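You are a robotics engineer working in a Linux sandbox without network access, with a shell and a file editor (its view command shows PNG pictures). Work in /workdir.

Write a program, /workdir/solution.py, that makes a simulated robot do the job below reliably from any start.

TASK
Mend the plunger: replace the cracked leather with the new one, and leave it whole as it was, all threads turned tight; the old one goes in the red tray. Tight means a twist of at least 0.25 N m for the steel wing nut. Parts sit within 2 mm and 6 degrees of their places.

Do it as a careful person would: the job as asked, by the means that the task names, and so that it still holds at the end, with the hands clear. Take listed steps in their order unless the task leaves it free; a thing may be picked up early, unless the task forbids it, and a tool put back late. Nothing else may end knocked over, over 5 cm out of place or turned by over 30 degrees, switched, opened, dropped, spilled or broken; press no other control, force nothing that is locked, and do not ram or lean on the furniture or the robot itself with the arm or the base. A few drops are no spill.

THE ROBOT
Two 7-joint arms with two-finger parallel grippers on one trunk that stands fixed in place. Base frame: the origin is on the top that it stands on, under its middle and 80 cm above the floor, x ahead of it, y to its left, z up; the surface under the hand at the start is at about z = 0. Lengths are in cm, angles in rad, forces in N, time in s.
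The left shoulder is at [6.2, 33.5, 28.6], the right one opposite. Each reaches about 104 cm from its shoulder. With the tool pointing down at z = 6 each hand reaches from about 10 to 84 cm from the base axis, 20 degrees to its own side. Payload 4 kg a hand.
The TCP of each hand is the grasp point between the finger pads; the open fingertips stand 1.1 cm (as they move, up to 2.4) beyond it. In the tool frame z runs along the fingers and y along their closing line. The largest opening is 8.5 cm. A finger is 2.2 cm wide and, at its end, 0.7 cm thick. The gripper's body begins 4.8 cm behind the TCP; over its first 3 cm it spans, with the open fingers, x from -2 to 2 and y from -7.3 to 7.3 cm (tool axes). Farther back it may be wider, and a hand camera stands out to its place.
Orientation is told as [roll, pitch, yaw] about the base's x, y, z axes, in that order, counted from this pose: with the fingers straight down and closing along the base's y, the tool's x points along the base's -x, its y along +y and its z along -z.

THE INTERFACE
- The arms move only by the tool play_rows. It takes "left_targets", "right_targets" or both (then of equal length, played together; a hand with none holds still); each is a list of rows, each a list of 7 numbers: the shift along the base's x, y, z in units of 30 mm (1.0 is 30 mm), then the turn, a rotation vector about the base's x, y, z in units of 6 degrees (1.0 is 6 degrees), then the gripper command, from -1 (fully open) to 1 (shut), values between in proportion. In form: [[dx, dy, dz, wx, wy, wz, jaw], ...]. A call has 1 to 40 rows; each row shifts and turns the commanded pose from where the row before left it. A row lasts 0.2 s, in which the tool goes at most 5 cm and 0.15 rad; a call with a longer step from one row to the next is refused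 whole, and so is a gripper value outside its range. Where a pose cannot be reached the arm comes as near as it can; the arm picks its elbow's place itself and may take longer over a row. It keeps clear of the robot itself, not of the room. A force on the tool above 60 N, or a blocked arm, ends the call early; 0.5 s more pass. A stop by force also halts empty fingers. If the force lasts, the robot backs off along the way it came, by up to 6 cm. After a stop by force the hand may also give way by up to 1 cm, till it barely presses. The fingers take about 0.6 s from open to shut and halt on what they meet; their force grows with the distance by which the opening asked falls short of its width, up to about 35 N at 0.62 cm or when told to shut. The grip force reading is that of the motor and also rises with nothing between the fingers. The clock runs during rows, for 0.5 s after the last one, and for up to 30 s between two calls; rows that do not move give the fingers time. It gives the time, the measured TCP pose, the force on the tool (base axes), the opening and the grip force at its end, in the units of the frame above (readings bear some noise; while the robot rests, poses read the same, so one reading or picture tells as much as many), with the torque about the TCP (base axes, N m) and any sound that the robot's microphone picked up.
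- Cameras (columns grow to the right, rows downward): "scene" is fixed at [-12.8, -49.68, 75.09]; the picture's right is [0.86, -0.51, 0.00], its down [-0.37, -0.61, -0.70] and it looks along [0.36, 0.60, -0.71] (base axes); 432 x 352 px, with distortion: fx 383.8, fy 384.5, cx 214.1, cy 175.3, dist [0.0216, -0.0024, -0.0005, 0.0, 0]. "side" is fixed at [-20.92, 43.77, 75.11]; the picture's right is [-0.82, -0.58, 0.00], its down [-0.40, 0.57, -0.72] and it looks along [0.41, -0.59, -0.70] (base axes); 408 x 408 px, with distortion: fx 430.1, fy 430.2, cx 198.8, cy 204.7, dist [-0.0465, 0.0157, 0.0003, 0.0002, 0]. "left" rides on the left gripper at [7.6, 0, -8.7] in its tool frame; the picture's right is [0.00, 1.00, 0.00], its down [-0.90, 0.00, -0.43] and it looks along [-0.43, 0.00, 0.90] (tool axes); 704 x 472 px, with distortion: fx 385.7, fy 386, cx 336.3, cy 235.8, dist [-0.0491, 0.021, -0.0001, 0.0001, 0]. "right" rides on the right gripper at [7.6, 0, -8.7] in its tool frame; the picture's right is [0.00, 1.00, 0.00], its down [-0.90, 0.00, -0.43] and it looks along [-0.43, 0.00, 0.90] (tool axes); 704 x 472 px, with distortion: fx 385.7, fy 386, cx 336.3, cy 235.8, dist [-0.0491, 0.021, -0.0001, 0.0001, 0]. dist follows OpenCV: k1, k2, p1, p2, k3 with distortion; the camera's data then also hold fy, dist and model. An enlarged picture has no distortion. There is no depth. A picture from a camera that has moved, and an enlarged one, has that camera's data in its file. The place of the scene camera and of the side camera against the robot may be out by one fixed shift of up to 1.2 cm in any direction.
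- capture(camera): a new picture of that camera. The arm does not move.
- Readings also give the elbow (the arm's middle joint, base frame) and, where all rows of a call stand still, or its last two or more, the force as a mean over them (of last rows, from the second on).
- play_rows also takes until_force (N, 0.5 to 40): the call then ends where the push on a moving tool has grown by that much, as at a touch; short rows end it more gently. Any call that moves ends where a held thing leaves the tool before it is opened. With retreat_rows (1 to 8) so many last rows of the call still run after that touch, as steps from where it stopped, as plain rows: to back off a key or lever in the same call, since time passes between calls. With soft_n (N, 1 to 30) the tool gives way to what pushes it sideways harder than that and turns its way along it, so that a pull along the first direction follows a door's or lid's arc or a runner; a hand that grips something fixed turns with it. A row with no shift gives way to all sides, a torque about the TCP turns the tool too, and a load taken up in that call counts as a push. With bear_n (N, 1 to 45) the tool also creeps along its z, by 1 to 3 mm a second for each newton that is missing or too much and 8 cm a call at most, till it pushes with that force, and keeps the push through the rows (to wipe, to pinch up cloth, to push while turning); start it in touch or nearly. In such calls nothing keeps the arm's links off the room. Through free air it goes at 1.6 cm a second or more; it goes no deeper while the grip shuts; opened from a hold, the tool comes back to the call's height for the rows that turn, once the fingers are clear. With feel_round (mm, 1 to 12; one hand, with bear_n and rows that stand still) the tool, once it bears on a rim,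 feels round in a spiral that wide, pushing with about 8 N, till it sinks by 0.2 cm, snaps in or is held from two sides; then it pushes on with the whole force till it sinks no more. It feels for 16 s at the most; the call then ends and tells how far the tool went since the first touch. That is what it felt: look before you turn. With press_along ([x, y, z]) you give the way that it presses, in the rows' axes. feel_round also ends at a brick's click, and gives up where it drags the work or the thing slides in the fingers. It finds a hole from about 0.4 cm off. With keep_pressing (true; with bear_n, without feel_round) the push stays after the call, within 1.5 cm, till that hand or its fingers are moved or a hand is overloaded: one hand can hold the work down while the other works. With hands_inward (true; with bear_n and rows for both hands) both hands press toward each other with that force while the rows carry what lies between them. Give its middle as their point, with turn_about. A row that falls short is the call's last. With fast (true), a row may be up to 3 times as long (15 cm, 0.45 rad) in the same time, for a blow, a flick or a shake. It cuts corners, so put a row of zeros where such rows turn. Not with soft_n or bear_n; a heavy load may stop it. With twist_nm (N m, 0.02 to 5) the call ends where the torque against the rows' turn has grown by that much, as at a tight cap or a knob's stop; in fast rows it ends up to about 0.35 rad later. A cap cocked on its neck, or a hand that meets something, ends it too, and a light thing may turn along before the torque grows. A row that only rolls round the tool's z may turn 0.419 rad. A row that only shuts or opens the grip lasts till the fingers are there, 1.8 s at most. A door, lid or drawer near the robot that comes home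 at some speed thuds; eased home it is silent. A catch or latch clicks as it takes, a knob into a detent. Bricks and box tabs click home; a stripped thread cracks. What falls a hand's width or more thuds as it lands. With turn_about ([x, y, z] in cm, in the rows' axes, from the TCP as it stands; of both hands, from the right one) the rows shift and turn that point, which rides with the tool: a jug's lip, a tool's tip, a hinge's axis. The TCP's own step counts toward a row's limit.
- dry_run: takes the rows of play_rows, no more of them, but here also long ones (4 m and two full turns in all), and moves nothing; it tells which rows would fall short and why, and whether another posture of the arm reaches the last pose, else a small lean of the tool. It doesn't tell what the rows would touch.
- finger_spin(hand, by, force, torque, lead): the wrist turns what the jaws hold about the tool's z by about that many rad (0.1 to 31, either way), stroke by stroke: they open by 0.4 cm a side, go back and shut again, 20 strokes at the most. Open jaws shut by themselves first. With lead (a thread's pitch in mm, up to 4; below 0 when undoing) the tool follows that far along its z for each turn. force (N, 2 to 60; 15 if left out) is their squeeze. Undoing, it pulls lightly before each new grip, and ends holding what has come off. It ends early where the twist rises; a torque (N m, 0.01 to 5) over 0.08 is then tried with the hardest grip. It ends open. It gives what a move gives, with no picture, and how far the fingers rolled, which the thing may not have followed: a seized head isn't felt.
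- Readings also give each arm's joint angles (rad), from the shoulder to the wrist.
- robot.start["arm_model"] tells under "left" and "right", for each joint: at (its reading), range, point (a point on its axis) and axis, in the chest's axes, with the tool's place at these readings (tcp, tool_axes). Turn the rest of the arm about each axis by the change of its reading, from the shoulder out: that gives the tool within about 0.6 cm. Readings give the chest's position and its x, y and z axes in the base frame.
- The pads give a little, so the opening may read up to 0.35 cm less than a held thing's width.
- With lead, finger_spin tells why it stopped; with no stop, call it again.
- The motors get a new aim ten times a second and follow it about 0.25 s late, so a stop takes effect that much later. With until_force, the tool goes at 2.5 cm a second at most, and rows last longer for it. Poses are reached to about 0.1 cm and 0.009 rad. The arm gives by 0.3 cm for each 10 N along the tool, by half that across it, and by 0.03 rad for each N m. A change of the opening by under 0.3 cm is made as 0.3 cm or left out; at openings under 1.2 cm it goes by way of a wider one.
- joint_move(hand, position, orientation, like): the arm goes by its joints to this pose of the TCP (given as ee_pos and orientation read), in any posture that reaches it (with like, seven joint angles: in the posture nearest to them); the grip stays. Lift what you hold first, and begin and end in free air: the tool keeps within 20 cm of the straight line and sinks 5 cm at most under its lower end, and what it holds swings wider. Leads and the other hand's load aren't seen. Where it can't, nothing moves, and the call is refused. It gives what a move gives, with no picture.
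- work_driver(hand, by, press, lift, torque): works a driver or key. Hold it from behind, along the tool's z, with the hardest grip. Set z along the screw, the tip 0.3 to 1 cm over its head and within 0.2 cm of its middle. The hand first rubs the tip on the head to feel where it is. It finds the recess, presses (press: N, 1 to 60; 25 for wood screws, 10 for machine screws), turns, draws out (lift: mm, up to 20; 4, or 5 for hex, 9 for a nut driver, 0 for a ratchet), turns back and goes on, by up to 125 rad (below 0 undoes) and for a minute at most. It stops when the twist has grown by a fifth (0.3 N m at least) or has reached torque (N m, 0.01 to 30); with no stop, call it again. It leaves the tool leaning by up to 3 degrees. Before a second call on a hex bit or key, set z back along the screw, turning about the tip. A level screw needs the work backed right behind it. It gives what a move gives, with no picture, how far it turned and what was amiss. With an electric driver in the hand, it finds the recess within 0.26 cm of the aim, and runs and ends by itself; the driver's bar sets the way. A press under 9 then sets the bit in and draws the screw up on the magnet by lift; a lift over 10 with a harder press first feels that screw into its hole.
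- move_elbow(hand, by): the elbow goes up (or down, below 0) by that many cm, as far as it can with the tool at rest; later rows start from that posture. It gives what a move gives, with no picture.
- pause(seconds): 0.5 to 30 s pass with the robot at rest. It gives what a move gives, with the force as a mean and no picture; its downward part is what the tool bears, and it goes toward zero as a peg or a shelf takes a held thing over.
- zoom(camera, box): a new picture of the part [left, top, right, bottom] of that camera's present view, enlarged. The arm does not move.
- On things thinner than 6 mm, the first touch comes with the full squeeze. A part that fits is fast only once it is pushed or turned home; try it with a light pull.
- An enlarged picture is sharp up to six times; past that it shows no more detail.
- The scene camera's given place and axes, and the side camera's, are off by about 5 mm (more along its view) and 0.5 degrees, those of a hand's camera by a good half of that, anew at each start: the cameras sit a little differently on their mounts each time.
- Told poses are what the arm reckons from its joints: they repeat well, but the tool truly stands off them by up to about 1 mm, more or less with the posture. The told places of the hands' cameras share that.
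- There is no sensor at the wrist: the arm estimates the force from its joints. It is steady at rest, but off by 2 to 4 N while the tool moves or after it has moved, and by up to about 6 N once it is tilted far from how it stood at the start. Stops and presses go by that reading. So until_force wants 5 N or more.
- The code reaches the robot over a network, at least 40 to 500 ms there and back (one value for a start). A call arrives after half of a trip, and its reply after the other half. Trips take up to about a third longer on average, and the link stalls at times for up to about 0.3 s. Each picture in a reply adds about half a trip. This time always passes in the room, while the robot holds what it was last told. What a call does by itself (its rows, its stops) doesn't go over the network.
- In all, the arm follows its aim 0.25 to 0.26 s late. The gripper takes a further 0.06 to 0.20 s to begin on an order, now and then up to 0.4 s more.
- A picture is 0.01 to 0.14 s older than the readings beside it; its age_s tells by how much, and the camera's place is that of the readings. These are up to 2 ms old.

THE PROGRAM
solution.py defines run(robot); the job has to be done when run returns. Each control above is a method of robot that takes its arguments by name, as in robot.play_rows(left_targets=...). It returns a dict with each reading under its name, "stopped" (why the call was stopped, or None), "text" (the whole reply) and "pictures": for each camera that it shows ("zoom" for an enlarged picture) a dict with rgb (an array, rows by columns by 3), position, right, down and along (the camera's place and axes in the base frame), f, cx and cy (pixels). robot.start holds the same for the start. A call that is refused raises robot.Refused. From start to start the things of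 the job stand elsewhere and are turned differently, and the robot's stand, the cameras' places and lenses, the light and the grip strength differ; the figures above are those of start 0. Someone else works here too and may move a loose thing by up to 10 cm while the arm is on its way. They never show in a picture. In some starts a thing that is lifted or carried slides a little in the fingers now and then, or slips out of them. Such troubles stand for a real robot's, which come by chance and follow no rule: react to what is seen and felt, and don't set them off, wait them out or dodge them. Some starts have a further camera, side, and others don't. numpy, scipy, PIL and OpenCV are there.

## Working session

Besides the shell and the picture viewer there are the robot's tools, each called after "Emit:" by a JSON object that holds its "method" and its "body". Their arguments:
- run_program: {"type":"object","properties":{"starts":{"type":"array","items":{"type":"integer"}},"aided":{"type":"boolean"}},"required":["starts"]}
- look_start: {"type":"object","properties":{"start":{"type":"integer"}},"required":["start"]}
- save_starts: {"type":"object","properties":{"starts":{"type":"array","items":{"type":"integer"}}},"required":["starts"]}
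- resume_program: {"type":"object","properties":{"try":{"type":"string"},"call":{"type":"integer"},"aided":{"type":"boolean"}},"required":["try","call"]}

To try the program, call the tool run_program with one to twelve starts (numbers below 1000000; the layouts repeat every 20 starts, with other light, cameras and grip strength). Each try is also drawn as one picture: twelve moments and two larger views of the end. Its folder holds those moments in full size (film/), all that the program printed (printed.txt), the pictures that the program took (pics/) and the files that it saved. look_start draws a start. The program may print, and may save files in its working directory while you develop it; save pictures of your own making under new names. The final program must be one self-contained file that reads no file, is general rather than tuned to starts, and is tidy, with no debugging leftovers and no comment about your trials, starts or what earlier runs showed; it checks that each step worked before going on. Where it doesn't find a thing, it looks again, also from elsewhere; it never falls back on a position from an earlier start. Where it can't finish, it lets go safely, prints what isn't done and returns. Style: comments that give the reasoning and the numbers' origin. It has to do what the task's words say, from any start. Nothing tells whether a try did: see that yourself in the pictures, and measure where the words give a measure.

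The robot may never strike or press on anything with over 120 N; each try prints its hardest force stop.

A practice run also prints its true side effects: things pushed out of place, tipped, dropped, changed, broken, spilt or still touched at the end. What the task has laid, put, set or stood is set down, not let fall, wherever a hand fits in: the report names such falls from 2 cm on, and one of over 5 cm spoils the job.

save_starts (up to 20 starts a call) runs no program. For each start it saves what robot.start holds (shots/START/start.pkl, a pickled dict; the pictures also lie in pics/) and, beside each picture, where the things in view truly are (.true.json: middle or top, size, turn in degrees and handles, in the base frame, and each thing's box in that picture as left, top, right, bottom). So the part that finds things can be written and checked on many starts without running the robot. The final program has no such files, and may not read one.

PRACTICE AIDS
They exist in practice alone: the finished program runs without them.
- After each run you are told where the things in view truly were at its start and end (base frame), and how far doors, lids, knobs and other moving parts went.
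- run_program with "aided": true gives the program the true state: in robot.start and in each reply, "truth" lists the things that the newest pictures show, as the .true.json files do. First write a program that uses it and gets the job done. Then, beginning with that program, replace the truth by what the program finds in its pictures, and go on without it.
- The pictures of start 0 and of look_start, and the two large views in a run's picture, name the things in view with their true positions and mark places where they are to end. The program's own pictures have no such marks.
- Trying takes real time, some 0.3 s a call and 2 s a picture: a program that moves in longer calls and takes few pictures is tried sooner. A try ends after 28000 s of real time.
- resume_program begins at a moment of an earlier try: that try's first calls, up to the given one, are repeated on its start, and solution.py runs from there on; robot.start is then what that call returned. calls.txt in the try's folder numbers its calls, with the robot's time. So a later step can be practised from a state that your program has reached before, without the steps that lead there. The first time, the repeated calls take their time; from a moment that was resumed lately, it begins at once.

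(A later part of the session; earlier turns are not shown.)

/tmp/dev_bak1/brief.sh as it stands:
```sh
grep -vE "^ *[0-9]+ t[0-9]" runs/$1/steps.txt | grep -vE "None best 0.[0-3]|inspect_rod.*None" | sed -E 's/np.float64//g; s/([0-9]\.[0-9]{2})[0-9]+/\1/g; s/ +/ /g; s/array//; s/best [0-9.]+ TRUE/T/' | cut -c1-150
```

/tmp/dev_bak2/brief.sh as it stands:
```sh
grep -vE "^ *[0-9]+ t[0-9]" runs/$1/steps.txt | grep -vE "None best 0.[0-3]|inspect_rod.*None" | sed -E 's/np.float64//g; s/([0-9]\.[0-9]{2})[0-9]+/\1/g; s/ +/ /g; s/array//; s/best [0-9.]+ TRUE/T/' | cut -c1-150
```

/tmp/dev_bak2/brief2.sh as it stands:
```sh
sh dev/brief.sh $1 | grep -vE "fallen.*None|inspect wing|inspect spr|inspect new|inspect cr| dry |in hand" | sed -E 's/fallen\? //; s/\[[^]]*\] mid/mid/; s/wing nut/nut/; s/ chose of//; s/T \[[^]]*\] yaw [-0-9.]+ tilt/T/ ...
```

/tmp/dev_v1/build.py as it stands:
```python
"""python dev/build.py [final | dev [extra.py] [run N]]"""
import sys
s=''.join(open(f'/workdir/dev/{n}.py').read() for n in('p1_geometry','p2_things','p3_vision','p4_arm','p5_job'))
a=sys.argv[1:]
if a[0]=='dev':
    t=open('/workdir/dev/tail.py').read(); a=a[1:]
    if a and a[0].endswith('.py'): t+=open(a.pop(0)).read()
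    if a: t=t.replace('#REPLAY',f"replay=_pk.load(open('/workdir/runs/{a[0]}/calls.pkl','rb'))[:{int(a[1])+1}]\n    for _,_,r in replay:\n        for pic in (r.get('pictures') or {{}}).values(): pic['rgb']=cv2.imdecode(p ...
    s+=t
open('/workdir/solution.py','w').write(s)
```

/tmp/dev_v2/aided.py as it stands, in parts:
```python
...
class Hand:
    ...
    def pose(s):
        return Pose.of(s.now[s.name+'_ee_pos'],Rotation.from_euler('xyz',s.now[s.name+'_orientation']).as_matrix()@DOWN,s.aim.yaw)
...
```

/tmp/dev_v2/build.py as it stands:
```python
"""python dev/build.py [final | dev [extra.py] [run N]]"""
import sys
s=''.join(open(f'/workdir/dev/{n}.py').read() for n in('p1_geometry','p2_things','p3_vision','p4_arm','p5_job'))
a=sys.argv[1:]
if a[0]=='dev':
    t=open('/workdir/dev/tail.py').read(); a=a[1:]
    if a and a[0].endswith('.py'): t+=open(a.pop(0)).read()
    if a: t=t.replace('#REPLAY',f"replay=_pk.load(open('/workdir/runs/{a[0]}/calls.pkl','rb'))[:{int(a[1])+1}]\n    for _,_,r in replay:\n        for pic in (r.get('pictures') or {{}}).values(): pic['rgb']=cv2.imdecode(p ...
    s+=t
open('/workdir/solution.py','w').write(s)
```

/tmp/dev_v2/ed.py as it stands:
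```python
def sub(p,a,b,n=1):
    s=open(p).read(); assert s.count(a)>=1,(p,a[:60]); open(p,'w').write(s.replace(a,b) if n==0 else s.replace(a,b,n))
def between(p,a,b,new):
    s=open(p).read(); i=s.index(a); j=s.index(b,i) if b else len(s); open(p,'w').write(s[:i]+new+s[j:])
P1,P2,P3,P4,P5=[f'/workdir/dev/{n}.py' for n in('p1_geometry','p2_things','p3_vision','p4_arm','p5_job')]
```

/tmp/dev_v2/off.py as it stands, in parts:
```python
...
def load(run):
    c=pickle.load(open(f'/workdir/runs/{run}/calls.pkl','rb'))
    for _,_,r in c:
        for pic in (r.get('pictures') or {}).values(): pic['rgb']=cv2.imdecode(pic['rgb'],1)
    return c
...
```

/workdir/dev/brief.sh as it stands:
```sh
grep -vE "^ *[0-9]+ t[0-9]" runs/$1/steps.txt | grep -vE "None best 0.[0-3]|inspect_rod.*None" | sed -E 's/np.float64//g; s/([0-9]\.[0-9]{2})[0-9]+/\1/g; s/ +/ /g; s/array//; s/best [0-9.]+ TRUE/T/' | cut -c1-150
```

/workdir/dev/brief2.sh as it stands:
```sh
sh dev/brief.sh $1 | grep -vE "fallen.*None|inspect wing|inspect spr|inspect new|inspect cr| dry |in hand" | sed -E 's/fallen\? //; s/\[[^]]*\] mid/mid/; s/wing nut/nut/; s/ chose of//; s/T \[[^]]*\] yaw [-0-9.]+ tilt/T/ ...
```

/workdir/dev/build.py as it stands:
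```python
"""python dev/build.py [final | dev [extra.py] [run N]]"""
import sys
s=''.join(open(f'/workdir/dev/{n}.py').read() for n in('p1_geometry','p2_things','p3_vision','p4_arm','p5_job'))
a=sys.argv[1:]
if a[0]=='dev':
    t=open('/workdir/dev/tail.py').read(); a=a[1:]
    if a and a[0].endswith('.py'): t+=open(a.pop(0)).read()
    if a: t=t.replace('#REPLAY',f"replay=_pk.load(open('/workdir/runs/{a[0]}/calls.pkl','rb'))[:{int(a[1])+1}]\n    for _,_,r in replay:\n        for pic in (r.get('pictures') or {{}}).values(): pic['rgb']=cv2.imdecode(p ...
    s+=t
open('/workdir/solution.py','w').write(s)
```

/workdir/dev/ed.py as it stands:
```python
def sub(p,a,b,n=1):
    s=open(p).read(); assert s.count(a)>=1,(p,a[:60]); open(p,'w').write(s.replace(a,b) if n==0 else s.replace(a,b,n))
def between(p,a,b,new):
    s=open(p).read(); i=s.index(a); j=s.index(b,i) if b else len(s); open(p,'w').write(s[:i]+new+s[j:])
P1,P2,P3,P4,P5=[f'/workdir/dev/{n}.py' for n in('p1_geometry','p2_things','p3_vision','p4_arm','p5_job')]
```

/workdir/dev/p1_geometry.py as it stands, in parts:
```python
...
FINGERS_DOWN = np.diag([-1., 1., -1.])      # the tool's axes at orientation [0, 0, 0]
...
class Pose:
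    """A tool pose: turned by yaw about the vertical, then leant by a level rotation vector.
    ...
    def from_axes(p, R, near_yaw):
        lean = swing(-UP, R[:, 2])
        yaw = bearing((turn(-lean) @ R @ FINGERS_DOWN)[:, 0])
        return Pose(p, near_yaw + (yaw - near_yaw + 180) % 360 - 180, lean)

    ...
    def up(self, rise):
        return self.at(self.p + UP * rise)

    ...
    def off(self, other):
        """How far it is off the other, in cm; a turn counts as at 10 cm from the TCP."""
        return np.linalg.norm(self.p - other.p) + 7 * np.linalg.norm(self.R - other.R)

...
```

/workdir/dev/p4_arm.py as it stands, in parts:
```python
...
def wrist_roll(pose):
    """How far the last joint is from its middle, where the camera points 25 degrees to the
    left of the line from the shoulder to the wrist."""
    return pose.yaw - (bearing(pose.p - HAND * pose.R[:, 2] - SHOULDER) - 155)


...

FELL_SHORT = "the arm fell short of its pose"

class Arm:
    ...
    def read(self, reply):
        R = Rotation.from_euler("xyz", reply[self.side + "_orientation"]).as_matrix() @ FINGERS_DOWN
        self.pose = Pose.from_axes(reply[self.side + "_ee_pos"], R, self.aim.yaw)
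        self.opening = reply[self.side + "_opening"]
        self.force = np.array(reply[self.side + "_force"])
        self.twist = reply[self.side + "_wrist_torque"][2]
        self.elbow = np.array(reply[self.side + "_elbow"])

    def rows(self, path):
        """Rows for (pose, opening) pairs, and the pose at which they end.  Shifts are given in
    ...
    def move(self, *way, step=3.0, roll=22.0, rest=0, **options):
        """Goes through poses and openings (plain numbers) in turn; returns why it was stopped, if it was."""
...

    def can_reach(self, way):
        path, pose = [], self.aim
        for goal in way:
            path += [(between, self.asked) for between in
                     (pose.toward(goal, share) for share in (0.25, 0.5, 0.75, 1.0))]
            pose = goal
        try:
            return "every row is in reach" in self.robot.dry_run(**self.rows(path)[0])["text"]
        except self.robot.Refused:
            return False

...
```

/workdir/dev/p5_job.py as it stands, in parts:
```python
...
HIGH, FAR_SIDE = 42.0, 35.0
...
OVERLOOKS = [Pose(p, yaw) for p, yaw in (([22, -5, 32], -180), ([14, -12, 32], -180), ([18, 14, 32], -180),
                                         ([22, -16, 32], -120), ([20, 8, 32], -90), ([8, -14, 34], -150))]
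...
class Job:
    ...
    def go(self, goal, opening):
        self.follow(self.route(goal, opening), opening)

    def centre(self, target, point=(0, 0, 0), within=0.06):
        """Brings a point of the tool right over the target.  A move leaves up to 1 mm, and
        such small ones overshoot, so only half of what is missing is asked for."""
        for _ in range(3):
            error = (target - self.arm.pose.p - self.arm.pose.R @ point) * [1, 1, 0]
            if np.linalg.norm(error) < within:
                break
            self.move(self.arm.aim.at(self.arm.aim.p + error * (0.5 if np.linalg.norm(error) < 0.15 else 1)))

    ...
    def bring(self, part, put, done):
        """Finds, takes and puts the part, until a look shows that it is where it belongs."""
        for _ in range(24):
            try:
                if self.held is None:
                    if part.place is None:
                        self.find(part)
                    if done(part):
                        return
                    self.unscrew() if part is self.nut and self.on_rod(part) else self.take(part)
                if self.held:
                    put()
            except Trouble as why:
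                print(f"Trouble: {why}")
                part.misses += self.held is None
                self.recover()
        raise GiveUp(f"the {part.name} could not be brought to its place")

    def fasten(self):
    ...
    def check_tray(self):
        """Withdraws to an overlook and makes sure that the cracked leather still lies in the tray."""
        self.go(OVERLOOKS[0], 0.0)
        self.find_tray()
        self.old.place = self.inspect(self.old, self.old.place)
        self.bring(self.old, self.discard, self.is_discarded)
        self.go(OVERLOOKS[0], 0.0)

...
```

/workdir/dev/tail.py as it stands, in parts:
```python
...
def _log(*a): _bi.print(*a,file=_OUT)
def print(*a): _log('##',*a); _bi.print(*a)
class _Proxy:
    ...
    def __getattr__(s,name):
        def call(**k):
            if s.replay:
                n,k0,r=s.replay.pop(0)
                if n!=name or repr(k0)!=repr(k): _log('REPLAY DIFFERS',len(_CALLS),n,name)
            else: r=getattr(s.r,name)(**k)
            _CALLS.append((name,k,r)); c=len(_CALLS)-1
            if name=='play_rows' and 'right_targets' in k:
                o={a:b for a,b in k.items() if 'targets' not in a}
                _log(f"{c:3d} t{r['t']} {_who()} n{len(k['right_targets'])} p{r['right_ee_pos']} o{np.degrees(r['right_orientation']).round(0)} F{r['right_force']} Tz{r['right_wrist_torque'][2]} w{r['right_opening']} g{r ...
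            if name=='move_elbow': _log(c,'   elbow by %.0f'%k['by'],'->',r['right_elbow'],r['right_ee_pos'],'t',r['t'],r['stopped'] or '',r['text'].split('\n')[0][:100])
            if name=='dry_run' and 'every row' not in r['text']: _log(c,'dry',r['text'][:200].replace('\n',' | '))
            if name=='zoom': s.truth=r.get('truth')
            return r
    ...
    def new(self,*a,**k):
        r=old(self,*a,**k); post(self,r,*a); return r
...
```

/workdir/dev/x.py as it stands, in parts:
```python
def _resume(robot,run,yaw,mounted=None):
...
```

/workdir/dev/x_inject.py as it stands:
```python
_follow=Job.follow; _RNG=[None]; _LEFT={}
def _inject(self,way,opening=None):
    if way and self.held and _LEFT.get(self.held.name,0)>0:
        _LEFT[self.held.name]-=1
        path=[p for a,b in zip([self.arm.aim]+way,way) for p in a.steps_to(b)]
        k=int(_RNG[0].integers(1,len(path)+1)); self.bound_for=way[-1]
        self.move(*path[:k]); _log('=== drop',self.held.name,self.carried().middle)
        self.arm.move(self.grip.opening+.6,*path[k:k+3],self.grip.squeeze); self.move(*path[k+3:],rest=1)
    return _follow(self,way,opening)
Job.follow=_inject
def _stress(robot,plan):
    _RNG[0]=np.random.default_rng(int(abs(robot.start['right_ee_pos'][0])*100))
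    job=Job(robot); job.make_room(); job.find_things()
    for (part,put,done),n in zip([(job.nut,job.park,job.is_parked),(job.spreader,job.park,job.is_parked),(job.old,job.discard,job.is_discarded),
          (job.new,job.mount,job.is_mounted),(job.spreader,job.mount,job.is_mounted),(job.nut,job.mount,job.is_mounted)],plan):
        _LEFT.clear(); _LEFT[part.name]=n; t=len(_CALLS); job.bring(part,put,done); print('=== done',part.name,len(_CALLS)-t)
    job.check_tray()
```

```bash
cd /workdir && cat > /tmp/flip.py <<'E'
exec(open('dev/off.py').read().split("if __name__")[0])
for run in sys.argv[1:]:
    c=pickle.load(open(f'runs/{run}/calls.pkl','rb')); rows=[]
    for i,(n,k,r) in enumerate(c):
        if n=='play_rows' and 'right_targets' in k:
            R=Rotation.from_euler('xyz',r['right_orientation']).as_matrix()@FINGERS_DOWN; p=Pose.from_axes(r['right_ee_pos'],R,0); q=r['right_joint angles']
            rows.append((i,(np.degrees(q[6])-wrist_roll(p)+180)%360-180,*q))
    a=np.array(rows); print(run,'first',a[0,2:].round(1),'d7',a[:,1].min().round(),a[:,1].max().round(),'lo',a[:,2:8].min(0).round(1),'hi',a[:,2:8].max(0).round(1))
    bad=a[np.abs(a[:,6])>2.0]; print('    |j5|>2 at',bad[:1,0],len(bad),'of',len(a))
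E
python /tmp/flip.py 030_start62 030_start24 030_start26 030_start27 030_start29 025_start28 025_start33 025_start44 018_start17 037_start53 038_start53 039_start53; python - <<'E'
import pickle
c=pickle.load(open('/workdir/runs/030_start62/calls.pkl','rb')); m=c[0][2]['arm_model']['right']; print(m.keys() if isinstance(m,dict) else type(m)); print(str(m)[:900])
E
```

```text
030_start62 first [ 0.7  0.1 -0.4  1.8  0.   1.3 -1.1] d7 -46.0 41.0 lo [-0.1 -0.2 -1.8  1.5 -0.1  0.3] hi [1.5 1.2 0.  2.4 1.2 1.6]
    |j5|>2 at [] 0 of 127
030_start24 first [ 1.5  0.   0.5  1.8 -0.   1.3 -1. ] d7 -56.0 45.0 lo [-0.   0.  -1.9  1.7 -0.3  0.5] hi [1.9 1.4 0.7 2.4 1.2 1.8]
    |j5|>2 at [] 0 of 197
030_start26 first [-0.9 -0.5 -1.4  1.8 -0.5  1.5 -0.4] d7 45.0 87.0 lo [-1.7 -0.8 -2.7  1.7 -0.9  0.4] hi [-0.8 -0.3 -1.2  2.4 -0.2  1.7]
    |j5|>2 at [] 0 of 122
030_start27 first [ 0.2  0.1 -0.9  1.8  0.1  1.3 -1.2] d7 -60.0 20.0 lo [-0.1  0.1 -1.9  1.7  0.1  0.5] hi [ 0.9  1.4 -0.5  2.5  1.4  1.8]
    |j5|>2 at [] 0 of 133
030_start29 first [ 0.8  0.1 -0.3  1.8  0.   1.3 -1.1] d7 -56.0 25.0 lo [ 0.   0.1 -1.9  1.7  0.   0.5] hi [ 1.2  1.4 -0.   2.4  1.2  1.7]
    |j5|>2 at [] 0 of 133
025_start28 first [ 0.9  0.1 -0.2  1.8  0.   1.3 -1.1] d7 -46.0 27.0 lo [ 0.   0.  -1.9  1.5 -0.   0.5] hi [1.5 1.3 0.1 2.5 1.2 1.7]
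    |j5|>2 at [] 0 of 144
025_start33 first [ 1.3  0.   0.3  1.8 -0.   1.3 -1. ] d7 -64.0 28.0 lo [-0.2  0.  -2.   1.7 -0.   0.3] hi [1.4 1.4 0.3 2.5 1.1 1.8]
    |j5|>2 at [] 0 of 124
025_start44 first [ 0.1  0.1 -1.   1.8  0.1  1.3 -1.2] d7 -53.0 20.0 lo [-0.   0.1 -1.9  1.7  0.1  0.6] hi [ 1.   1.3 -0.5  2.4  1.2  1.7]
    |j5|>2 at [] 0 of 120
018_start17 first [ 0.6  0.1 -0.5  1.8  0.   1.3 -1.1] d7 -48.0 97.0 lo [-1.6 -0.7 -2.6  1.7 -0.8  0.4] hi [ 1.4  1.  -0.5  2.5  1.2  1.3]
    |j5|>2 at [] 0 of 167
037_start53 first [ 1.3  0.3  0.7  2.4 -0.7  0.7  2.5] d7 -179.0 178.0 lo [-0.5  0.2 -2.1  0.6 -2.7 -2. ] hi [ 1.8  2.   0.7  2.5 -0.2  0.9]
    |j5|>2 at [45.] 102 of 201
038_start53 first [ 1.2 -0.2  0.   2.   0.   1.3 -1.2] d7 -148.0 102.0 lo [ 0.1 -0.2 -1.3  1.4 -1.1 -2. ] hi [3.  1.3 2.6 2.5 3.  1.3]
    |j5|>2 at [41.] 96 of 121
039_start53 first [ 2.4  0.8  1.5  2.1  2.4 -1.4 -2.8] d7 -127.0 -45.0 lo [ 1.3  0.1  0.5  1.4  0.8 -2. ] hi [ 3.   1.8  2.6  2.5  2.8 -0.8]
    |j5|>2 at [1.] 87 of 96
dict_keys(['at', 'range', 'point', 'axis', 'slides', 'tcp', 'tool_axes'])
{'at': [0.26564, 0.38746, -0.4105, 1.39173, 0.15376, 1.39399, 2.46388], 'range': [[-3.05433, 3.05433], [-2.19911, 2.19911], [-3.05433, 3.05433], [0.03491, 2.53073], [-3.05433, 3.05433], [-2.04204, 2.04204], [-3.05433, 3.05433]], 'point': [[6.0, -33.0, -12.83], [6.14, -33.52, 0.0], [13.98, -32.05, 19.48], [21.27, -29.46, 39.06], [36.89, -16.12, 35.48], [45.02, -9.58, 33.62], [45.0, -9.57, 16.87]], 'axis': [[0.0, 0.0, 1.0], [-0.2625, 0.9649, 0.0], [-0.3646, -0.0992, -0.9259], [-0.5973, 0.7877, 0.1508], [-0.7679, -0.6159, 0.176], [-0.6257, 0.7801, 0.0], [0.0002, 0.0002, 1.0]], 'slides': [False, False, False, False, False, False, False], 'tcp': [45.0, -9.57, 2.67], 'tool_axes': [[-1.0, 0.0017, 0.0002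], [0.0017, 1.0, -0.0002], [-0.0002, -0.0002, -1.0]]}
```

```bash
cd /workdir && python - <<'E'
exec(open('dev/ed.py').read())
sub(P4,'''        self.elbow = np.array(reply[self.side + "_elbow"])
''','''        self.elbow, self.joints = np.array(reply[self.side + "_elbow"]), reply[self.side + "_joint angles"]
''')
sub(P4,'''    def can_reach(self, way):''','''    def repose(self, pose):
        """Goes by the joints to an upright pose, in the posture nearest to one with the elbow up."""
        with suppress(self.robot.Refused):
            reply = self.robot.joint_move(hand=self.side, position=pose.p.tolist(), like=ELBOW_UP,
                                          orientation=[0, 0, np.radians(pose.yaw)])
            self.aim = pose
            self.read(reply)
            if reply["stopped"]:
                self.aim = self.pose

    def can_reach(self, way):''')
sub(P4,'''FELL_SHORT =''','''ELBOW_UP = [0.0, 0.2, -1.0, 1.8, 0.0, 1.3, 0.0]     # joint angles with the hand down over the bench's middle
FELL_SHORT =''')
sub(P5,'''    def centre(self, target''','''    def unwind(self):
        """A far lean may flip the wrist: its fifth joint then stands nearer to half a turn than to none,
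        and the last joint has lost the range that screwing needs.  Going back by the joints swings
        the hand wide, so that is done high above everything."""
        if abs(self.arm.joints[4]) > 1.8:
            self.arm.move(Pose([*self.arm.aim.p[:2], HIGH], self.arm.aim.yaw))
            if self.arm.pose.p[2] > HIGH - 3:
                self.arm.repose(Pose([22, -5, HIGH], -90))
                self.go(OVERLOOKS[0], self.arm.asked)

    def centre(self, target''')
sub(P5,'''            try:
                if self.held is None:
                    if part.place is None:''','''            try:
                self.unwind()
                if self.held is None:
                    if part.place is None:''')
sub('/workdir/dev/tail.py',"            if name=='dry_run'","            if name=='joint_move': _log(c,'   joint move ->',r['right_joint angles'],r['right_ee_pos'],r['right_orientation'],'t',r['t'],r['stopped'] or '')\n            if name=='dry_run'")
E
(cat dev/x_resume.py; cat <<'E'
def _run(robot):
    job=_resume(robot,'031_start53',-15,['new','spreader'])
    job.fasten()
E
) > dev/x.py; python dev/build.py dev dev/x.py; sed -n '1058,1062p' runs/039_start53/calls.txt; head -3 runs/039_start53/calls.txt;  grep -E "^17[0-3] t" runs/039_start53/steps.txt | cut -c1-80
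```

```text
1058 2291.8 s play_rows
1059 2292.1 s zoom
1060 2292.6 s dry_run
1061 2294.5 s play_rows
1062 2294.8 s zoom
1 4.4 s play_rows
2 12.1 s play_rows
3 12.4 s zoom
171 t2291.8 release<mount n7 p[13.98, -6.96, 20.69] o[  0.  -1. -15.] F[0.8, -0.
```

Emit:
{"method": "resume_program", "body": {"try": "runs/039_start53", "call": 1058, "aided": true}}

```text
start 53: the program ran to its end; ended at 2468 s after 55 calls; force stops 0; side effects: none; picture: runs/040_start53/film.png
truly, at the start (base frame, cm): new leather middle [14.8, -21.0, 0.9], turned -168.0 degrees; brass spreader middle [14.0, -7.0, 8.1], turned -90.0 degrees; steel wing nut middle [14.0, -7.0, 10.8], turned -90.0 degrees; cracked leather middle [14.0, -7.0, 7.1], turned -90.0 degrees; scrap tray top [12.5, 8.0, 0.4], turned -90.0 degrees; flower press crank middle [43.0, 1.0, 28.4], turned to 0.0 degrees (shut 0.0, open 1800.0); flower press platen middle [49.0, 1.0, 11.5], slid to 0.0 (shut 0.0, open 8.6); 200 gram weight middle [41.0, -50.0, 2.2], turned -90.0 degrees; 100 gram weight middle [41.0, -44.5, 1.8], turned -90.0 degrees; 50 gram weight middle [41.0, -39.0, 1.4], turned -90.0 degrees; 20 gram weight middle [41.0, -33.5, 1.0], turned -90.0 degrees; 20 gram weight middle [41.0, -28.0, 1.0], turned -90.0 degrees; olive soap cake middle [28.0, -34.0, 2.0], turned -98.0 degrees; daisy head middle [31.5, -0.5, 0.7], turned -10.0 degrees; daisy head middle [27.0, -8.5, 0.7], turned 30.0 degrees
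truly, at the end (base frame, cm): new leather middle [14.1, -7.0, 7.0], turned 159.0 degrees; brass spreader middle [14.0, -7.0, 8.1], turned -135.0 degrees; steel wing nut middle [14.0, -7.0, 10.8], turned -36.0 degrees; cracked leather middle [12.7, 8.3, 1.3], turned -37.0 degrees; scrap tray top [12.5, 8.2, 0.4], turned -91.0 degrees; daisy head middle [27.7, -11.8, 0.7], turned 21.0 degrees; red tray middle [12.5, 8.2, 0.9], turned -91.0 degrees; daisy head middle [25.5, 4.5, 0.7], turned -50.0 degrees; beeswax block middle [28.0, -23.0, 1.9], turned -80.0 degrees; daisy head middle [29.0, 11.0, 0.7], turned -90.0 degrees; nutcracker lever middle [53.8, 49.0, 20.8], turned to 0.0 degrees (shut 0.0, open 93.0); flower press crank middle [43.0, 1.0, 28.4], turned to 0.0 degrees (shut 0.0, open 1800.0); olive soap cake middle [28.0, -34.0, 2.0], turned -98.0 degrees; flower press platen middle [49.0, 1.0, 11.5], slid to 0.0 (shut 0.0, open 8.6); 20 gram weight middle [41.0, -28.0, 1.0], turned -90.0 degrees; 20 gram weight middle [41.0, -33.5, 1.0], turned -90.0 degrees
truly, parts that move: flower press crank turns from 0 (shut) to 1800 (open) degrees: 0 at the start, 0 to 0 on the way, 0 at the end; flower press platen slides from 0 (shut) to 86 (open) mm: 0 at the start, 0 to 0 on the way, 0 at the end; nutcracker lever turns from 0 (shut) to 93 (open) degrees: 0 at the start, 0 to 0 on the way, 0 at the end
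Trouble: the hand finds no clear way there
Trouble: the hand finds no clear way there
The wing nut is seated and was turned with 0.62 N m.
```

```bash
cd /workdir && grep -vE "dry|screw_down" runs/040_start53/steps.txt | cut -c1-140 | head -14
```

```text
   plunger [14.   -7.01  0.  ] [0.29 0.07 0.13] [ 0.03  0.07 -0.46] (-180, 0)
  1 t2294.8 unwind<fasten n8 p[13.95, -7.0, 42.05] o[  0.  -0. -15.] F[0.6, 1.1, 0.6] Tz-0.01 w5.6 g0.1   
## Trouble: the hand finds no clear way there
  6 t2297.1 recover<fasten n1 p[13.95, -7.0, 42.02] o[  0.  -0. -15.] F[0.5, 1.0, 0.7] Tz-0.05 w5.6 g0.0   
  7 t2298.1 unwind<fasten n1 p[13.95, -7.0, 42.02] o[  0.  -0. -15.] F[0.6, 1.0, 0.8] Tz-0.04 w5.6 g0.0   
## Trouble: the hand finds no clear way there
 12 t2300.4 recover<fasten n1 p[13.95, -7.0, 42.02] o[  0.  -0. -15.] F[0.7, 1.1, 0.9] Tz-0.05 w5.6 g0.0   
 13 t2301.4 unwind<fasten n1 p[13.96, -7.0, 42.02] o[  0.  -0. -15.] F[0.5, 1.0, 0.7] Tz-0.04 w5.6 g0.0   
14    joint move -> [-0.075, 0.129, -1.265, 1.454, 0.12, 1.644, 0.396] [22.05, -4.96, 41.96] [-0.002, 0.005, -1.566] t 2318.4 
 16 t2322.0 go<unwind n11 p[21.91, -5.0, 31.98] o[   0.    0. -180.] F[0.3, 0.9, 0.2] Tz0.13 w5.6 g0.1   
18    inspect_rod wing nut mid[14.08 -7.04 11.76] tilt 0.4 yaw -16 score 0.68 best 0.68 TRUE [14.0, -7.0, 11.7] yaw -17.0 tilt 0
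 20 t2329.8 go<reach_for_nut n29 p[13.99, -6.95, 16.17] o[ -0.  -0. -16.] F[2.1, 1.3, 0.3] Tz0.21 w5.6 g0.1   
21    inspect_rod wing nut mid[14.01 -7.01 11.58] tilt 0.8 yaw -16 score 0.74 best 0.74 TRUE [14.0, -7.0, 11.7] yaw -17.0 tilt 0
53    inspect_rod wing nut mid[14.   -6.95 10.87] tilt 0.8 yaw -36 score 0.67 best 0.67 TRUE [14.0, -7.0, 10.8] yaw -36.0 tilt 0
```

```bash
cd /workdir && (cat dev/x_resume.py; cat <<'E'
def _run(robot):
    job=_resume(robot,'031_start53',-15,['new','spreader']); a=job.arm
    a.move(Pose([*a.aim.p[:2],HIGH],a.aim.yaw))
    wound=list(a.joints); print(wound)
    for p,yaw,like in [([22,-5,42],-90,ELBOW_UP)]*2+[([22,-15,42],-15,ELBOW_UP),([14,-7,42],-15,wound),([22,-15,42],-90,ELBOW_UP),([14,-7,42],-15,wound),([22,-15,42],-90,ELBOW_UP),([14,-7,42],-15,wound),([26,-15,42],-90,ELBOW_UP)]:
        try: r=robot.joint_move(hand='right',position=p,orientation=[0,0,np.radians(yaw)],like=like); print(p,yaw,r['t'],np.round(r['right_joint angles'],1))
        except robot.Refused as w: print(p,yaw,'REFUSED',str(w)[:170])
E
) > dev/x.py; python dev/build.py dev dev/x.py
```

```text
(no output)
```

Emit:
{"method": "resume_program", "body": {"try": "runs/039_start53", "call": 1058, "aided": true}}

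```text
start 53: the program ran to its end; ended at 2320 s after 10 calls; force stops 0; side effects: none; picture: runs/041_start53/film.png
truly, at the start (base frame, cm): new leather middle [14.8, -21.0, 0.9], turned -168.0 degrees; brass spreader middle [14.0, -7.0, 8.1], turned -90.0 degrees; steel wing nut middle [14.0, -7.0, 10.8], turned -90.0 degrees; cracked leather middle [14.0, -7.0, 7.1], turned -90.0 degrees; scrap tray top [12.5, 8.0, 0.4], turned -90.0 degrees; flower press crank middle [43.0, 1.0, 28.4], turned to 0.0 degrees (shut 0.0, open 1800.0); flower press platen middle [49.0, 1.0, 11.5], slid to 0.0 (shut 0.0, open 8.6); 200 gram weight middle [41.0, -50.0, 2.2], turned -90.0 degrees; 100 gram weight middle [41.0, -44.5, 1.8], turned -90.0 degrees; 50 gram weight middle [41.0, -39.0, 1.4], turned -90.0 degrees; 20 gram weight middle [41.0, -33.5, 1.0], turned -90.0 degrees; 20 gram weight middle [41.0, -28.0, 1.0], turned -90.0 degrees; olive soap cake middle [28.0, -34.0, 2.0], turned -98.0 degrees; daisy head middle [31.5, -0.5, 0.7], turned -10.0 degrees; daisy head middle [27.0, -8.5, 0.7], turned 30.0 degrees
truly, at the end (base frame, cm): new leather middle [14.1, -7.0, 7.1], turned 159.0 degrees; brass spreader middle [14.0, -7.0, 8.1], turned -135.0 degrees; steel wing nut middle [14.0, -7.0, 11.7], turned -17.0 degrees; cracked leather middle [12.7, 8.3, 1.3], turned -37.0 degrees; scrap tray top [12.5, 8.2, 0.4], turned -91.0 degrees; flower press crank middle [43.0, 1.0, 28.4], turned to 0.0 degrees (shut 0.0, open 1800.0); nutcracker lever middle [53.8, 49.0, 20.8], turned to 0.0 degrees (shut 0.0, open 93.0); beeswax block middle [28.0, -23.0, 1.9], turned -80.0 degrees; daisy head middle [27.7, -11.8, 0.7], turned 21.0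 degrees; flower press platen middle [49.0, 1.0, 11.5], slid to 0.0 (shut 0.0, open 8.6); kernel dish middle [31.0, 30.0, 2.1], turned -90.0 degrees; walnut middle [46.0, 32.0, 1.4], turned 70.0 degrees; olive soap cake middle [28.0, -34.0, 2.0], turned -98.0 degrees
truly, parts that move: flower press crank turns from 0 (shut) to 1800 (open) degrees: 0 at the start, 0 to 0 on the way, 0 at the end; flower press platen slides from 0 (shut) to 86 (open) mm: 0 at the start, 0 to 0 on the way, 0 at the end; nutcracker lever turns from 0 (shut) to 93 (open) degrees: 0 at the start, 0 to 0 on the way, 0 at the end
[2.674, 0.525, 2.232, 1.613, 2.717, -1.843, -0.754]
[22, -5, 42] -90 2307.5 [-0.1  0.1 -1.3  1.4  0.1  1.6  0.4]
[22, -5, 42] -90 2308.5 [-0.1  0.1 -1.3  1.5  0.1  1.6  0.4]
[22, -15, 42] -15 2311.9 [-0.4  0.6 -2.2  1.6  0.5  1.9  1.2]
[14, -7, 42] -15 REFUSED it found no way there; nothing moved
[22, -15, 42] -90 2317.6 [ 0.3 -0.2 -0.4  1.6 -0.1  1.7  0.9]
[14, -7, 42] -15 REFUSED it found no way there; nothing moved
[22, -15, 42] -90 2318.9 [ 0.3 -0.2 -0.4  1.6 -0.1  1.7  0.9]
[14, -7, 42] -15 REFUSED it found no way there; nothing moved
[26, -15, 42] -90 2320.2 [ 0.3 -0.1 -0.4  1.6 -0.   1.7  0.9]
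```

```bash
cd /workdir && python - <<'E'
exec(open('dev/ed.py').read())
between(P4,"    def repose(self","    def can_reach(",'''    def repose(self, pose):
        """Goes by the joints to an upright pose, in the posture nearest to one with the elbow up."""
        try:
            reply = self.robot.joint_move(hand=self.side, position=pose.p.tolist(), like=ELBOW_UP,
                                          orientation=[0, 0, np.radians(pose.yaw)])
        except self.robot.Refused:
            return False
        self.aim = pose
        self.read(reply)
        if reply["stopped"]:
            self.aim = self.pose
        return True

''')
between(P5,"            if self.arm.pose.p[2] > HIGH - 3:","    def centre(self",'''            for y in (-5, -10, -15) * 3:        # the robot does not always find a way
                if self.arm.pose.p[2] < HIGH - 3 or self.arm.repose(Pose([22, y, HIGH], -90)):
                    break

''')
E
(cat dev/x_resume.py; cat <<'E'
def _run(robot):
    job=_resume(robot,'031_start57',-150,[]); job.new.fell=True
    job.bring(job.new,job.mount,job.is_mounted); print('=== leather on',len(_CALLS))
    job.bring(job.spreader,job.mount,job.is_mounted); print('=== spreader on',len(_CALLS))
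    job.fasten(); job.check_tray()
E
) > dev/x.py; python dev/build.py dev dev/x.py
```

```text
(no output)
```

Emit:
{"method": "resume_program", "body": {"try": "runs/031_start57", "call": 181, "aided": true}}

```text
start 57: the program ran to its end; ended at 1014 s after 345 calls; force stops 0; side effects: none; picture: runs/042_start57/film.png
truly, at the start (base frame, cm): new leather middle [5.4, -10.0, 0.9], turned -41.0 degrees; brass spreader middle [14.0, -12.0, 8.1], turned -90.0 degrees; steel wing nut middle [14.0, -12.0, 10.8], turned -90.0 degrees; cracked leather middle [14.0, -12.0, 7.1], turned -90.0 degrees; scrap tray top [12.5, 3.0, 0.4], turned -90.0 degrees; flower press crank middle [43.0, -4.0, 28.4], turned to 0.0 degrees (shut 0.0, open 1800.0); flower press platen middle [49.0, -4.0, 11.5], slid to 0.0 (shut 0.0, open 8.6); 200 gram weight middle [41.0, -55.0, 2.2], turned -90.0 degrees; 100 gram weight middle [41.0, -49.5, 1.8], turned -90.0 degrees; 50 gram weight middle [41.0, -44.0, 1.4], turned -90.0 degrees; 20 gram weight middle [41.0, -38.5, 1.0], turned -90.0 degrees; olive soap cake middle [28.0, -39.0, 2.0], turned -98.0 degrees; 20 gram weight middle [41.0, -33.0, 1.0], turned -90.0 degrees; daisy head middle [31.5, -5.5, 0.7], turned -10.0 degrees; daisy head middle [29.0, 6.0, 0.7], turned -90.0 degrees; walnut middle [46.0, 20.0, 1.4], turned 110.0 degrees
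truly, at the end (base frame, cm): new leather middle [14.0, -11.9, 7.0], turned -84.0 degrees; brass spreader middle [14.0, -11.9, 8.1], turned -29.0 degrees; steel wing nut middle [14.0, -12.0, 10.8], turned 118.0 degrees; cracked leather middle [12.2, 3.1, 1.3], turned -19.0 degrees; scrap tray top [11.9, 3.1, 0.4], turned -91.0 degrees; flower press crank middle [43.0, -4.0, 28.4], turned to 0.0 degrees (shut 0.0, open 1800.0); nutcracker lever middle [53.8, 44.0, 20.8], turned to 0.0 degrees (shut 0.0, open 93.0); daisy head middle [25.5, -0.5, 0.7], turned -50.0 degrees; daisy head middle [31.5, -5.5, 0.7], turned -10.0 degrees; daisy head middle [27.0, -13.5, 0.7], turned 30.0 degrees; daisy head middle [29.0, 6.0, 0.7], turned -90.0 degrees; flower press platen middle [49.0, -4.0, 11.5], slid to 0.0 (shut 0.0, open 8.6); red tray middle [11.9, 3.1, 0.9], turned -91.0 degrees; beeswax block middle [28.0, -28.0, 1.9], turned -80.0 degrees; kernel dish middle [31.0, 25.0, 2.1], turned -90.0 degrees; walnut middle [46.0, 27.0, 1.4], turned 70.0 degrees
truly, parts that move: flower press crank turns from 0 (shut) to 1800 (open) degrees: 0 at the start, 0 to 0 on the way, 0 at the end; flower press platen slides from 0 (shut) to 86 (open) mm: 0 at the start, 0 to 0 on the way, 0 at the end; nutcracker lever turns from 0 (shut) to 93 (open) degrees: 0 at the start, 0 to 0 on the way, 0 at the end
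=== leather on 58
=== spreader on 90
Trouble: the wing nut slipped out of the fingers
The wing nut is seated and was turned with 0.57 N m.
```

```bash
cd /workdir && sh dev/brief2.sh 042_start57 | grep -v "no clear" | cut -c1-100 | head -30
```

```text
 plunger [ 14.02 -11.97 0. ] [0.28 0.12 0.29] [ 0.03 -0.25 -0.03] (-180, 0)
6 new leather mid[ 6.78 -8.93 0.87] tilt 179.5 yaw 177 score 0.80 best 0.80 
 69 yaw -168 lean [-4. 20.] [5.7]
 1431 yaw -180 lean [ 0. -65.] [([26.75, 13.25, 0. ]), (-180.0), (95.21)]
32 new leather mid[22. 13.49 0.85] tilt 0.2 yaw -0 score 0.71 T 0
 454 yaw -90 lean [0. 0.] [5.7]
 1 yaw -120 lean [-0. 0.] [np.int64(-120)]
 rod end [ 14.05 -11.94 11.2 ] [ 0.03 0.03 11.2 ] yaw -120 score 0.69
57 inspect_rod new leather mid[ 14.02 -11.9 7.05] tilt 0.1 yaw 0 score 0.77 T 0
## === leather on 58
 372 yaw -150 lean [0. 0.] [2.6]
 22 yaw -90 lean [ 1. -0.] [np.int64(-90)]
 rod end [ 14.03 -11.93 11.2 ] [ 0.01 0.04 11.2 ] yaw -90 score 0.73
89 inspect_rod spreader mid[ 14. -11.89 8.11] tilt 0.2 yaw 0 score 0.89 T 0
## === spreader on 90
112 nut mid[18.76 2.54 1.34] tilt 70.0 yaw 30 score 0.60 T 77
 14 yaw -58 lean [-20. 15.] [4.6]
 pushes yaw -120 lean [-13. 7.] []
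129 nut mid[19.45 -0.96 1.13] tilt 83.0 yaw 22 score 0.82 T 83
 6 yaw -160 lean [ 1. 16.] [1.7]
 10 yaw -159 lean [ 1. 16.] [1.7]
 9 yaw 19 lean [10. -7.] [1.7]
 6 yaw 19 lean [ 7. -8.] [1.7]
 1217 yaw -90 lean [-31. -1.] [([22.25, -9. , 0. ]), (-90.0), (0.0)]
## Trouble: the nut slipped out of the fingers
166 nut mid[20.55 -7.38 1.18] tilt 0.9 yaw 133 score 0.81 T 0
 29 yaw -32 lean [6. 8.] [2.0]
 12 yaw -30 lean [6. 9.] [np.int64(-30)]
 rod end [ 14.03 -11.95 11.2 ] [ 0.01 0.02 11.2 ] yaw -30 score 0.74
191 inspect_rod nut mid[ 14.03 -11.96 11.84] tilt 0.5 yaw -52 score 0.70 T 0
```

```bash
cd /workdir && (cat dev/x_inject.py; cat <<'E'
def _run(robot):
    _stress(robot,[1,1,1,1,1,1])
E
) > dev/x.py; python dev/build.py dev dev/x.py
```

```text
(no output)
```

Emit:
{"method": "run_program", "body": {"starts": [42,106,119], "aided": true}}

```text
start 42: the program ran to its end; ended at 545 s after 310 calls; force stops 0; side effects: none; picture: runs/043_start42/film.png
truly, at the start (base frame, cm): new leather middle [10.3, -22.0, 0.9], turned -166.0 degrees; brass spreader middle [9.0, 3.0, 8.1], turned -90.0 degrees; steel wing nut middle [9.0, 3.0, 10.8], turned -90.0 degrees; cracked leather middle [9.0, 3.0, 7.1], turned -90.0 degrees; scrap tray top [7.5, 18.0, 0.4], turned -90.0 degrees; flower press crank middle [38.1, 11.0, 28.4], turned to 0.0 degrees (shut 0.0, open 1800.0); flower press platen middle [44.0, 11.0, 11.5], slid to 0.0 (shut 0.0, open 8.6); nutcracker lever middle [48.9, 59.0, 20.8], turned to 0.0 degrees (shut 0.0, open 93.0); walnut middle [41.0, 35.0, 1.4], turned 110.0 degrees; walnut middle [41.0, 42.0, 1.4], turned 70.0 degrees; 20 gram weight middle [36.0, -18.0, 1.0], turned -90.0 degrees; 20 gram weight middle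 [36.0, -23.5, 1.0], turned -90.0 degrees; 50 gram weight middle [36.0, -29.0, 1.4], turned -90.0 degrees; kernel dish middle [26.0, 40.0, 2.1], turned -90.0 degrees; beeswax block middle [23.0, -13.0, 1.9], turned -80.0 degrees; 100 gram weight middle [36.0, -34.5, 1.8], turned -90.0 degrees
truly, at the end (base frame, cm): new leather middle [8.9, 3.0, 7.1], turned 155.0 degrees; brass spreader middle [9.0, 3.0, 8.1], turned -103.0 degrees; steel wing nut middle [9.0, 3.0, 11.7], turned -127.0 degrees; cracked leather middle [7.6, 18.1, 1.3], turned -81.0 degrees; scrap tray top [7.5, 18.0, 0.4], turned -90.0 degrees; flower press crank middle [38.1, 11.0, 28.4], turned to 0.0 degrees (shut 0.0, open 1800.0); nutcracker lever middle [48.9, 59.0, 20.8], turned to 0.0 degrees (shut 0.0, open 93.0); beeswax block middle [23.0, -13.0, 1.9], turned -80.0 degrees; daisy head middle [22.0, 1.5, 0.7], turned 30.0 degrees; flower press platen middle [44.0, 11.0, 11.5], slid to 0.0 (shut 0.0, open 8.6); daisy head middle [26.5, 9.5, 0.7], turned -10.0 degrees; olive soap cake middle [23.0, -24.0, 2.0], turned -98.0 degrees; 20 gram weight middle [36.0, -18.0, 1.0], turned -90.0 degrees; daisy head middle [20.5, 14.5, 0.7], turned -50.0 degrees; 20 gram weight middle [36.0, -23.5, 1.0], turned -90.0 degrees; daisy head middle [24.0, 21.0, 0.7], turned -90.0 degrees
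truly, parts that move: flower press crank turns from 0 (shut) to 1800 (open) degrees: 0 at the start, 0 to 0 on the way, 0 at the end; flower press platen slides from 0 (shut) to 86 (open) mm: 0 at the start, 0 to 0 on the way, 0 at the end; nutcracker lever turns from 0 (shut) to 93 (open) degrees: 0 at the start, 0 to 0 on the way, 0 at the end
Trouble: the wing nut slipped out of the fingers
=== done wing nut 30
Trouble: the spreader slipped out of the fingers
=== done spreader 18
Trouble: the cracked leather slipped out of the fingers
=== done cracked leather 35
Trouble: the new leather slipped out of the fingers
=== done new leather 52
Trouble: the spreader slipped out of the fingers
=== done spreader 43
Trouble: the wing nut slipped out of the fingers
Trouble: a finger met something on its way down to the wing nut
=== done wing nut 101

start 106: the program ran to its end; ended at 462 s after 255 calls; force stops 0; side effects: none; picture: runs/043_start106/film.png
truly, at the start (base frame, cm): new leather middle [9.7, -12.3, 0.9], turned 21.0 degrees; brass spreader middle [14.0, -2.0, 8.1], turned -90.0 degrees; steel wing nut middle [14.0, -2.0, 10.8], turned -90.0 degrees; cracked leather middle [14.0, -2.0, 7.1], turned -90.0 degrees; scrap tray top [12.5, 13.0, 0.4], turned -90.0 degrees; flower press crank middle [43.0, 6.0, 28.4], turned to 0.0 degrees (shut 0.0, open 1800.0); flower press platen middle [49.0, 6.0, 11.5], slid to 0.0 (shut 0.0, open 8.6); 20 gram weight middle [41.0, -28.5, 1.0], turned -90.0 degrees; 50 gram weight middle [41.0, -34.0, 1.4], turned -90.0 degrees; 20 gram weight middle [41.0, -23.0, 1.0], turned -90.0 degrees; 100 gram weight middle [41.0, -39.5, 1.8], turned -90.0 degrees; 200 gram weight middle [41.0,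 -45.0, 2.2], turned -90.0 degrees; olive soap cake middle [28.0, -29.0, 2.0], turned -98.0 degrees; walnut middle [46.0, 30.0, 1.4], turned 110.0 degrees; daisy head middle [29.0, 16.0, 0.7], turned -90.0 degrees; beeswax block middle [28.0, -18.0, 1.9], turned -80.0 degrees
truly, at the end (base frame, cm): new leather middle [14.0, -1.9, 7.1], turned 28.0 degrees; brass spreader middle [14.0, -2.0, 8.1], turned -102.0 degrees; steel wing nut middle [14.0, -2.0, 11.7], turned -90.0 degrees; cracked leather middle [12.5, 12.9, 1.3], turned -75.0 degrees; scrap tray top [12.5, 13.0, 0.4], turned -90.0 degrees; flower press crank middle [43.0, 6.0, 28.4], turned to 0.0 degrees (shut 0.0, open 1800.0); nutcracker lever middle [53.9, 54.0, 20.8], turned to 0.0 degrees (shut 0.0, open 93.0); daisy head middle [27.0, -3.5, 0.7], turned 30.0 degrees; beeswax block middle [28.0, -18.0, 1.9], turned -80.0 degrees; daisy head middle [31.5, 4.5, 0.7], turned -10.0 degrees; daisy head middle [25.5, 9.5, 0.7], turned -50.0 degrees; flower press platen middle [49.0, 6.0, 11.5], slid to 0.0 (shut 0.0, open 8.6); red tray middle [12.5, 13.0, 0.9], turned -90.0 degrees; daisy head middle [29.0, 16.0, 0.7], turned -90.0 degrees; olive soap cake middle [28.0, -29.0, 2.0], turned -98.0 degrees; 20 gram weight middle [41.0, -23.0, 1.0], turned -90.0 degrees
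truly, parts that move: flower press crank turns from 0 (shut) to 1800 (open) degrees: 0 at the start, 0 to 0 on the way, 0 at the end; flower press platen slides from 0 (shut) to 86 (open) mm: 0 at the start, 0 to 0 on the way, 0 at the end; nutcracker lever turns from 0 (shut) to 93 (open) degrees: 0 at the start, 0 to 0 on the way, 0 at the end
Trouble: the wing nut slipped out of the fingers
=== done wing nut 30
Trouble: the spreader slipped out of the fingers
=== done spreader 18
Trouble: the cracked leather slipped out of the fingers
=== done cracked leather 44
Trouble: the new leather slipped out of the fingers
=== done new leather 40
Trouble: the spreader slipped out of the fingers
=== done spreader 40
Trouble: the wing nut slipped out of the fingers
=== done wing nut 52

start 119: the program ran to its end; ended at 2 s after 1 calls; force stops 0; side effects: none; picture: runs/043_start119/film.png
truly, at the start (base frame, cm): new leather middle [4.9, -11.9, 0.9], turned 128.0 degrees; brass spreader middle [14.0, -7.0, 8.1], turned -90.0 degrees; steel wing nut middle [14.0, -7.0, 10.8], turned -90.0 degrees; cracked leather middle [14.0, -7.0, 7.1], turned -90.0 degrees; scrap tray top [12.5, 8.0, 0.4], turned -90.0 degrees; flower press crank middle [43.0, 1.0, 28.4], turned to 0.0 degrees (shut 0.0, open 1800.0); flower press platen middle [49.0, 1.0, 11.5], slid to 0.0 (shut 0.0, open 8.6); 200 gram weight middle [41.0, -50.0, 2.2], turned -90.0 degrees; 100 gram weight middle [41.0, -44.5, 1.8], turned -90.0 degrees; 50 gram weight middle [41.0, -39.0, 1.4], turned -90.0 degrees; daisy head middle [31.5, -0.5, 0.7], turned -10.0 degrees; 20 gram weight middle [41.0, -33.5, 1.0], turned -90.0 degrees; olive soap cake middle [28.0, -34.0, 2.0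], turned -98.0 degrees; 20 gram weight middle [41.0, -28.0, 1.0], turned -90.0 degrees; daisy head middle [27.0, -8.5, 0.7], turned 30.0 degrees; daisy head middle [29.0, 11.0, 0.7], turned -90.0 degrees
truly, at the end (base frame, cm): new leather middle [4.9, -11.9, 0.9], turned 128.0 degrees; brass spreader middle [14.0, -7.0, 8.1], turned -90.0 degrees; steel wing nut middle [14.0, -7.0, 10.8], turned -90.0 degrees; cracked leather middle [14.0, -7.0, 7.1], turned -90.0 degrees; scrap tray top [12.5, 8.0, 0.4], turned -90.0 degrees; flower press crank middle [43.0, 1.0, 28.4], turned to 0.0 degrees (shut 0.0, open 1800.0); flower press platen middle [49.0, 1.0, 11.5], slid to 0.0 (shut 0.0, open 8.6); 200 gram weight middle [41.0, -50.0, 2.2], turned -90.0 degrees; 100 gram weight middle [41.0, -44.5, 1.8], turned -90.0 degrees; 50 gram weight middle [41.0, -39.0, 1.4], turned -90.0 degrees; 20 gram weight middle [41.0, -33.5, 1.0], turned -90.0 degrees; olive soap cake middle [28.0, -34.0, 2.0], turned -98.0 degrees; 20 gram weight middle [41.0, -28.0, 1.0], turned -90.0 degrees; beeswax block middle [28.0, -23.0, 1.9], turned -80.0 degrees; daisy head middle [31.5, -0.5, 0.7], turned -10.0 degrees
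truly, parts that move: flower press crank turns from 0 (shut) to 1800 (open) degrees: 0 at the start, 0 to 0 on the way, 0 at the end; flower press platen slides from 0 (shut) to 86 (open) mm: 0 at the start, 0 to 0 on the way, 0 at the end
Traceback (most recent call last):
  File "solution.py", line 1650, in run
    try: _run(p)
         ~~~~^^^
  File "solution.py", line 1676, in _run
    _stress(robot,[1,1,1,1,1,1])
    ~~~~~~~^^^^^^^^^^^^^^^^^^^^^
  File "solution.py", line 1670, in _stress
    job=Job(robot); job.make_room(); job.find_things()
                    ~~~~~~~~~~~~~^^
  File "solution.py", line 1540, in make_room
    raise GiveUp("the left hand cannot make room")
<run_path>.GiveUp: the left hand cannot make room
```

```bash
cd /workdir && python - <<'E'
import pickle,numpy as np
c=pickle.load(open('runs/043_start119/calls.pkl','rb'))
print(c[0][2]['text'][:900]); print(len(c[1][1]['left_targets']),np.round(c[1][1]['left_targets'][:4],2)); print(c[1][2]['text'][:900])
E
ls shots | tr '\n' ' '
```

```text
t: 0.0
left_ee_pos: [54.21, -4.51, 29.53]
left_orientation: [0.0, -0.002, 0.002]
left_force: [0.2, -0.4, -0.2]
left_wrist_torque: [0.06, 0.04, 0.04]
left_opening: 8.53
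left_gripper_force: 0.1
left_joint angles: [0.681, 0.782, 0.063, 0.723, -0.044, 1.637, 2.501]
left_elbow: [29.42, 14.7, 58.4]
right_ee_pos: [42.01, -46.61, 35.37]
right_orientation: [-0.002, -0.002, 0.0]
right_force: [-0.2, 0.0, 0.1]
right_wrist_torque: [0.01, -0.02, 0.0]
right_opening: 8.53
right_gripper_force: 0.1
right_joint angles: [0.387, 0.222, 0.958, 1.541, -0.182, 1.47, -2.564]
right_elbow: [15.4, -30.01, 69.49]
chest position: [0.01, 0.01, 28.57]
chest axes: [[1.0, 0.0, 0.0], [0.0, 1.0, 0.0], [0.0, 0.0, 1.0]]
22 [[ 0.    0.    0.83  0.    0.    0.   -1.  ]
 [ 0.    0.    0.83  0.    0.    0.   -1.  ]
 [ 0.    0.    0.83  0.    0.    0.   -1.  ]
 [ 0.    0.    0.83  0.    0.    0.   -1.  ]]
t: 1.7
left_ee_pos: [54.15, -4.45, 38.38]
left_orientation: [-0.003, -0.005, 0.0]
left_force: [-0.9, 1.8, 0.6]
left_wrist_torque: [-0.42, -0.18, -0.12]
left_opening: 8.53
left_gripper_force: 0.1
left_joint angles: [0.665, 0.901, 0.054, 0.183, -0.049, 2.051, 2.489]
left_elbow: [32.3, 13.09, 54.71]
left hand out of reach, approached as far as the arm can: row 4 (row 4: joint 6 at its end (1 is at the shoulder); short by 1.2 cm and 0.0 rad)
right_ee_pos: [42.01, -46.61, 35.38]
right_orientation: [-0.002, -0.002, 0.0]
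right_force: [-0.2, 0.0, 0.1]
right_wrist_torque: [0.01, -0.03, 0.0]
right_opening: 8.53
right_gripper_force: 0.0
right_joint angles: [0.387, 0.222, 0.958, 1.541, -0.182, 1.47, -2.564]
right_elbow: [15.4, -30.01, 69.49]
left joints allow a turn about the tool's z of: [0.524, -5.585]
chest position: [0.01, 0.01, 28.57]
chest axes: [[1.0, 0.0, 0.0], [0.0, 1.0, 0.0], [0.0, 0.0, 1.
0 1 10 11 12 13 14 15 16 17 18 19 2 3 4 5 6 7 8 9 
```

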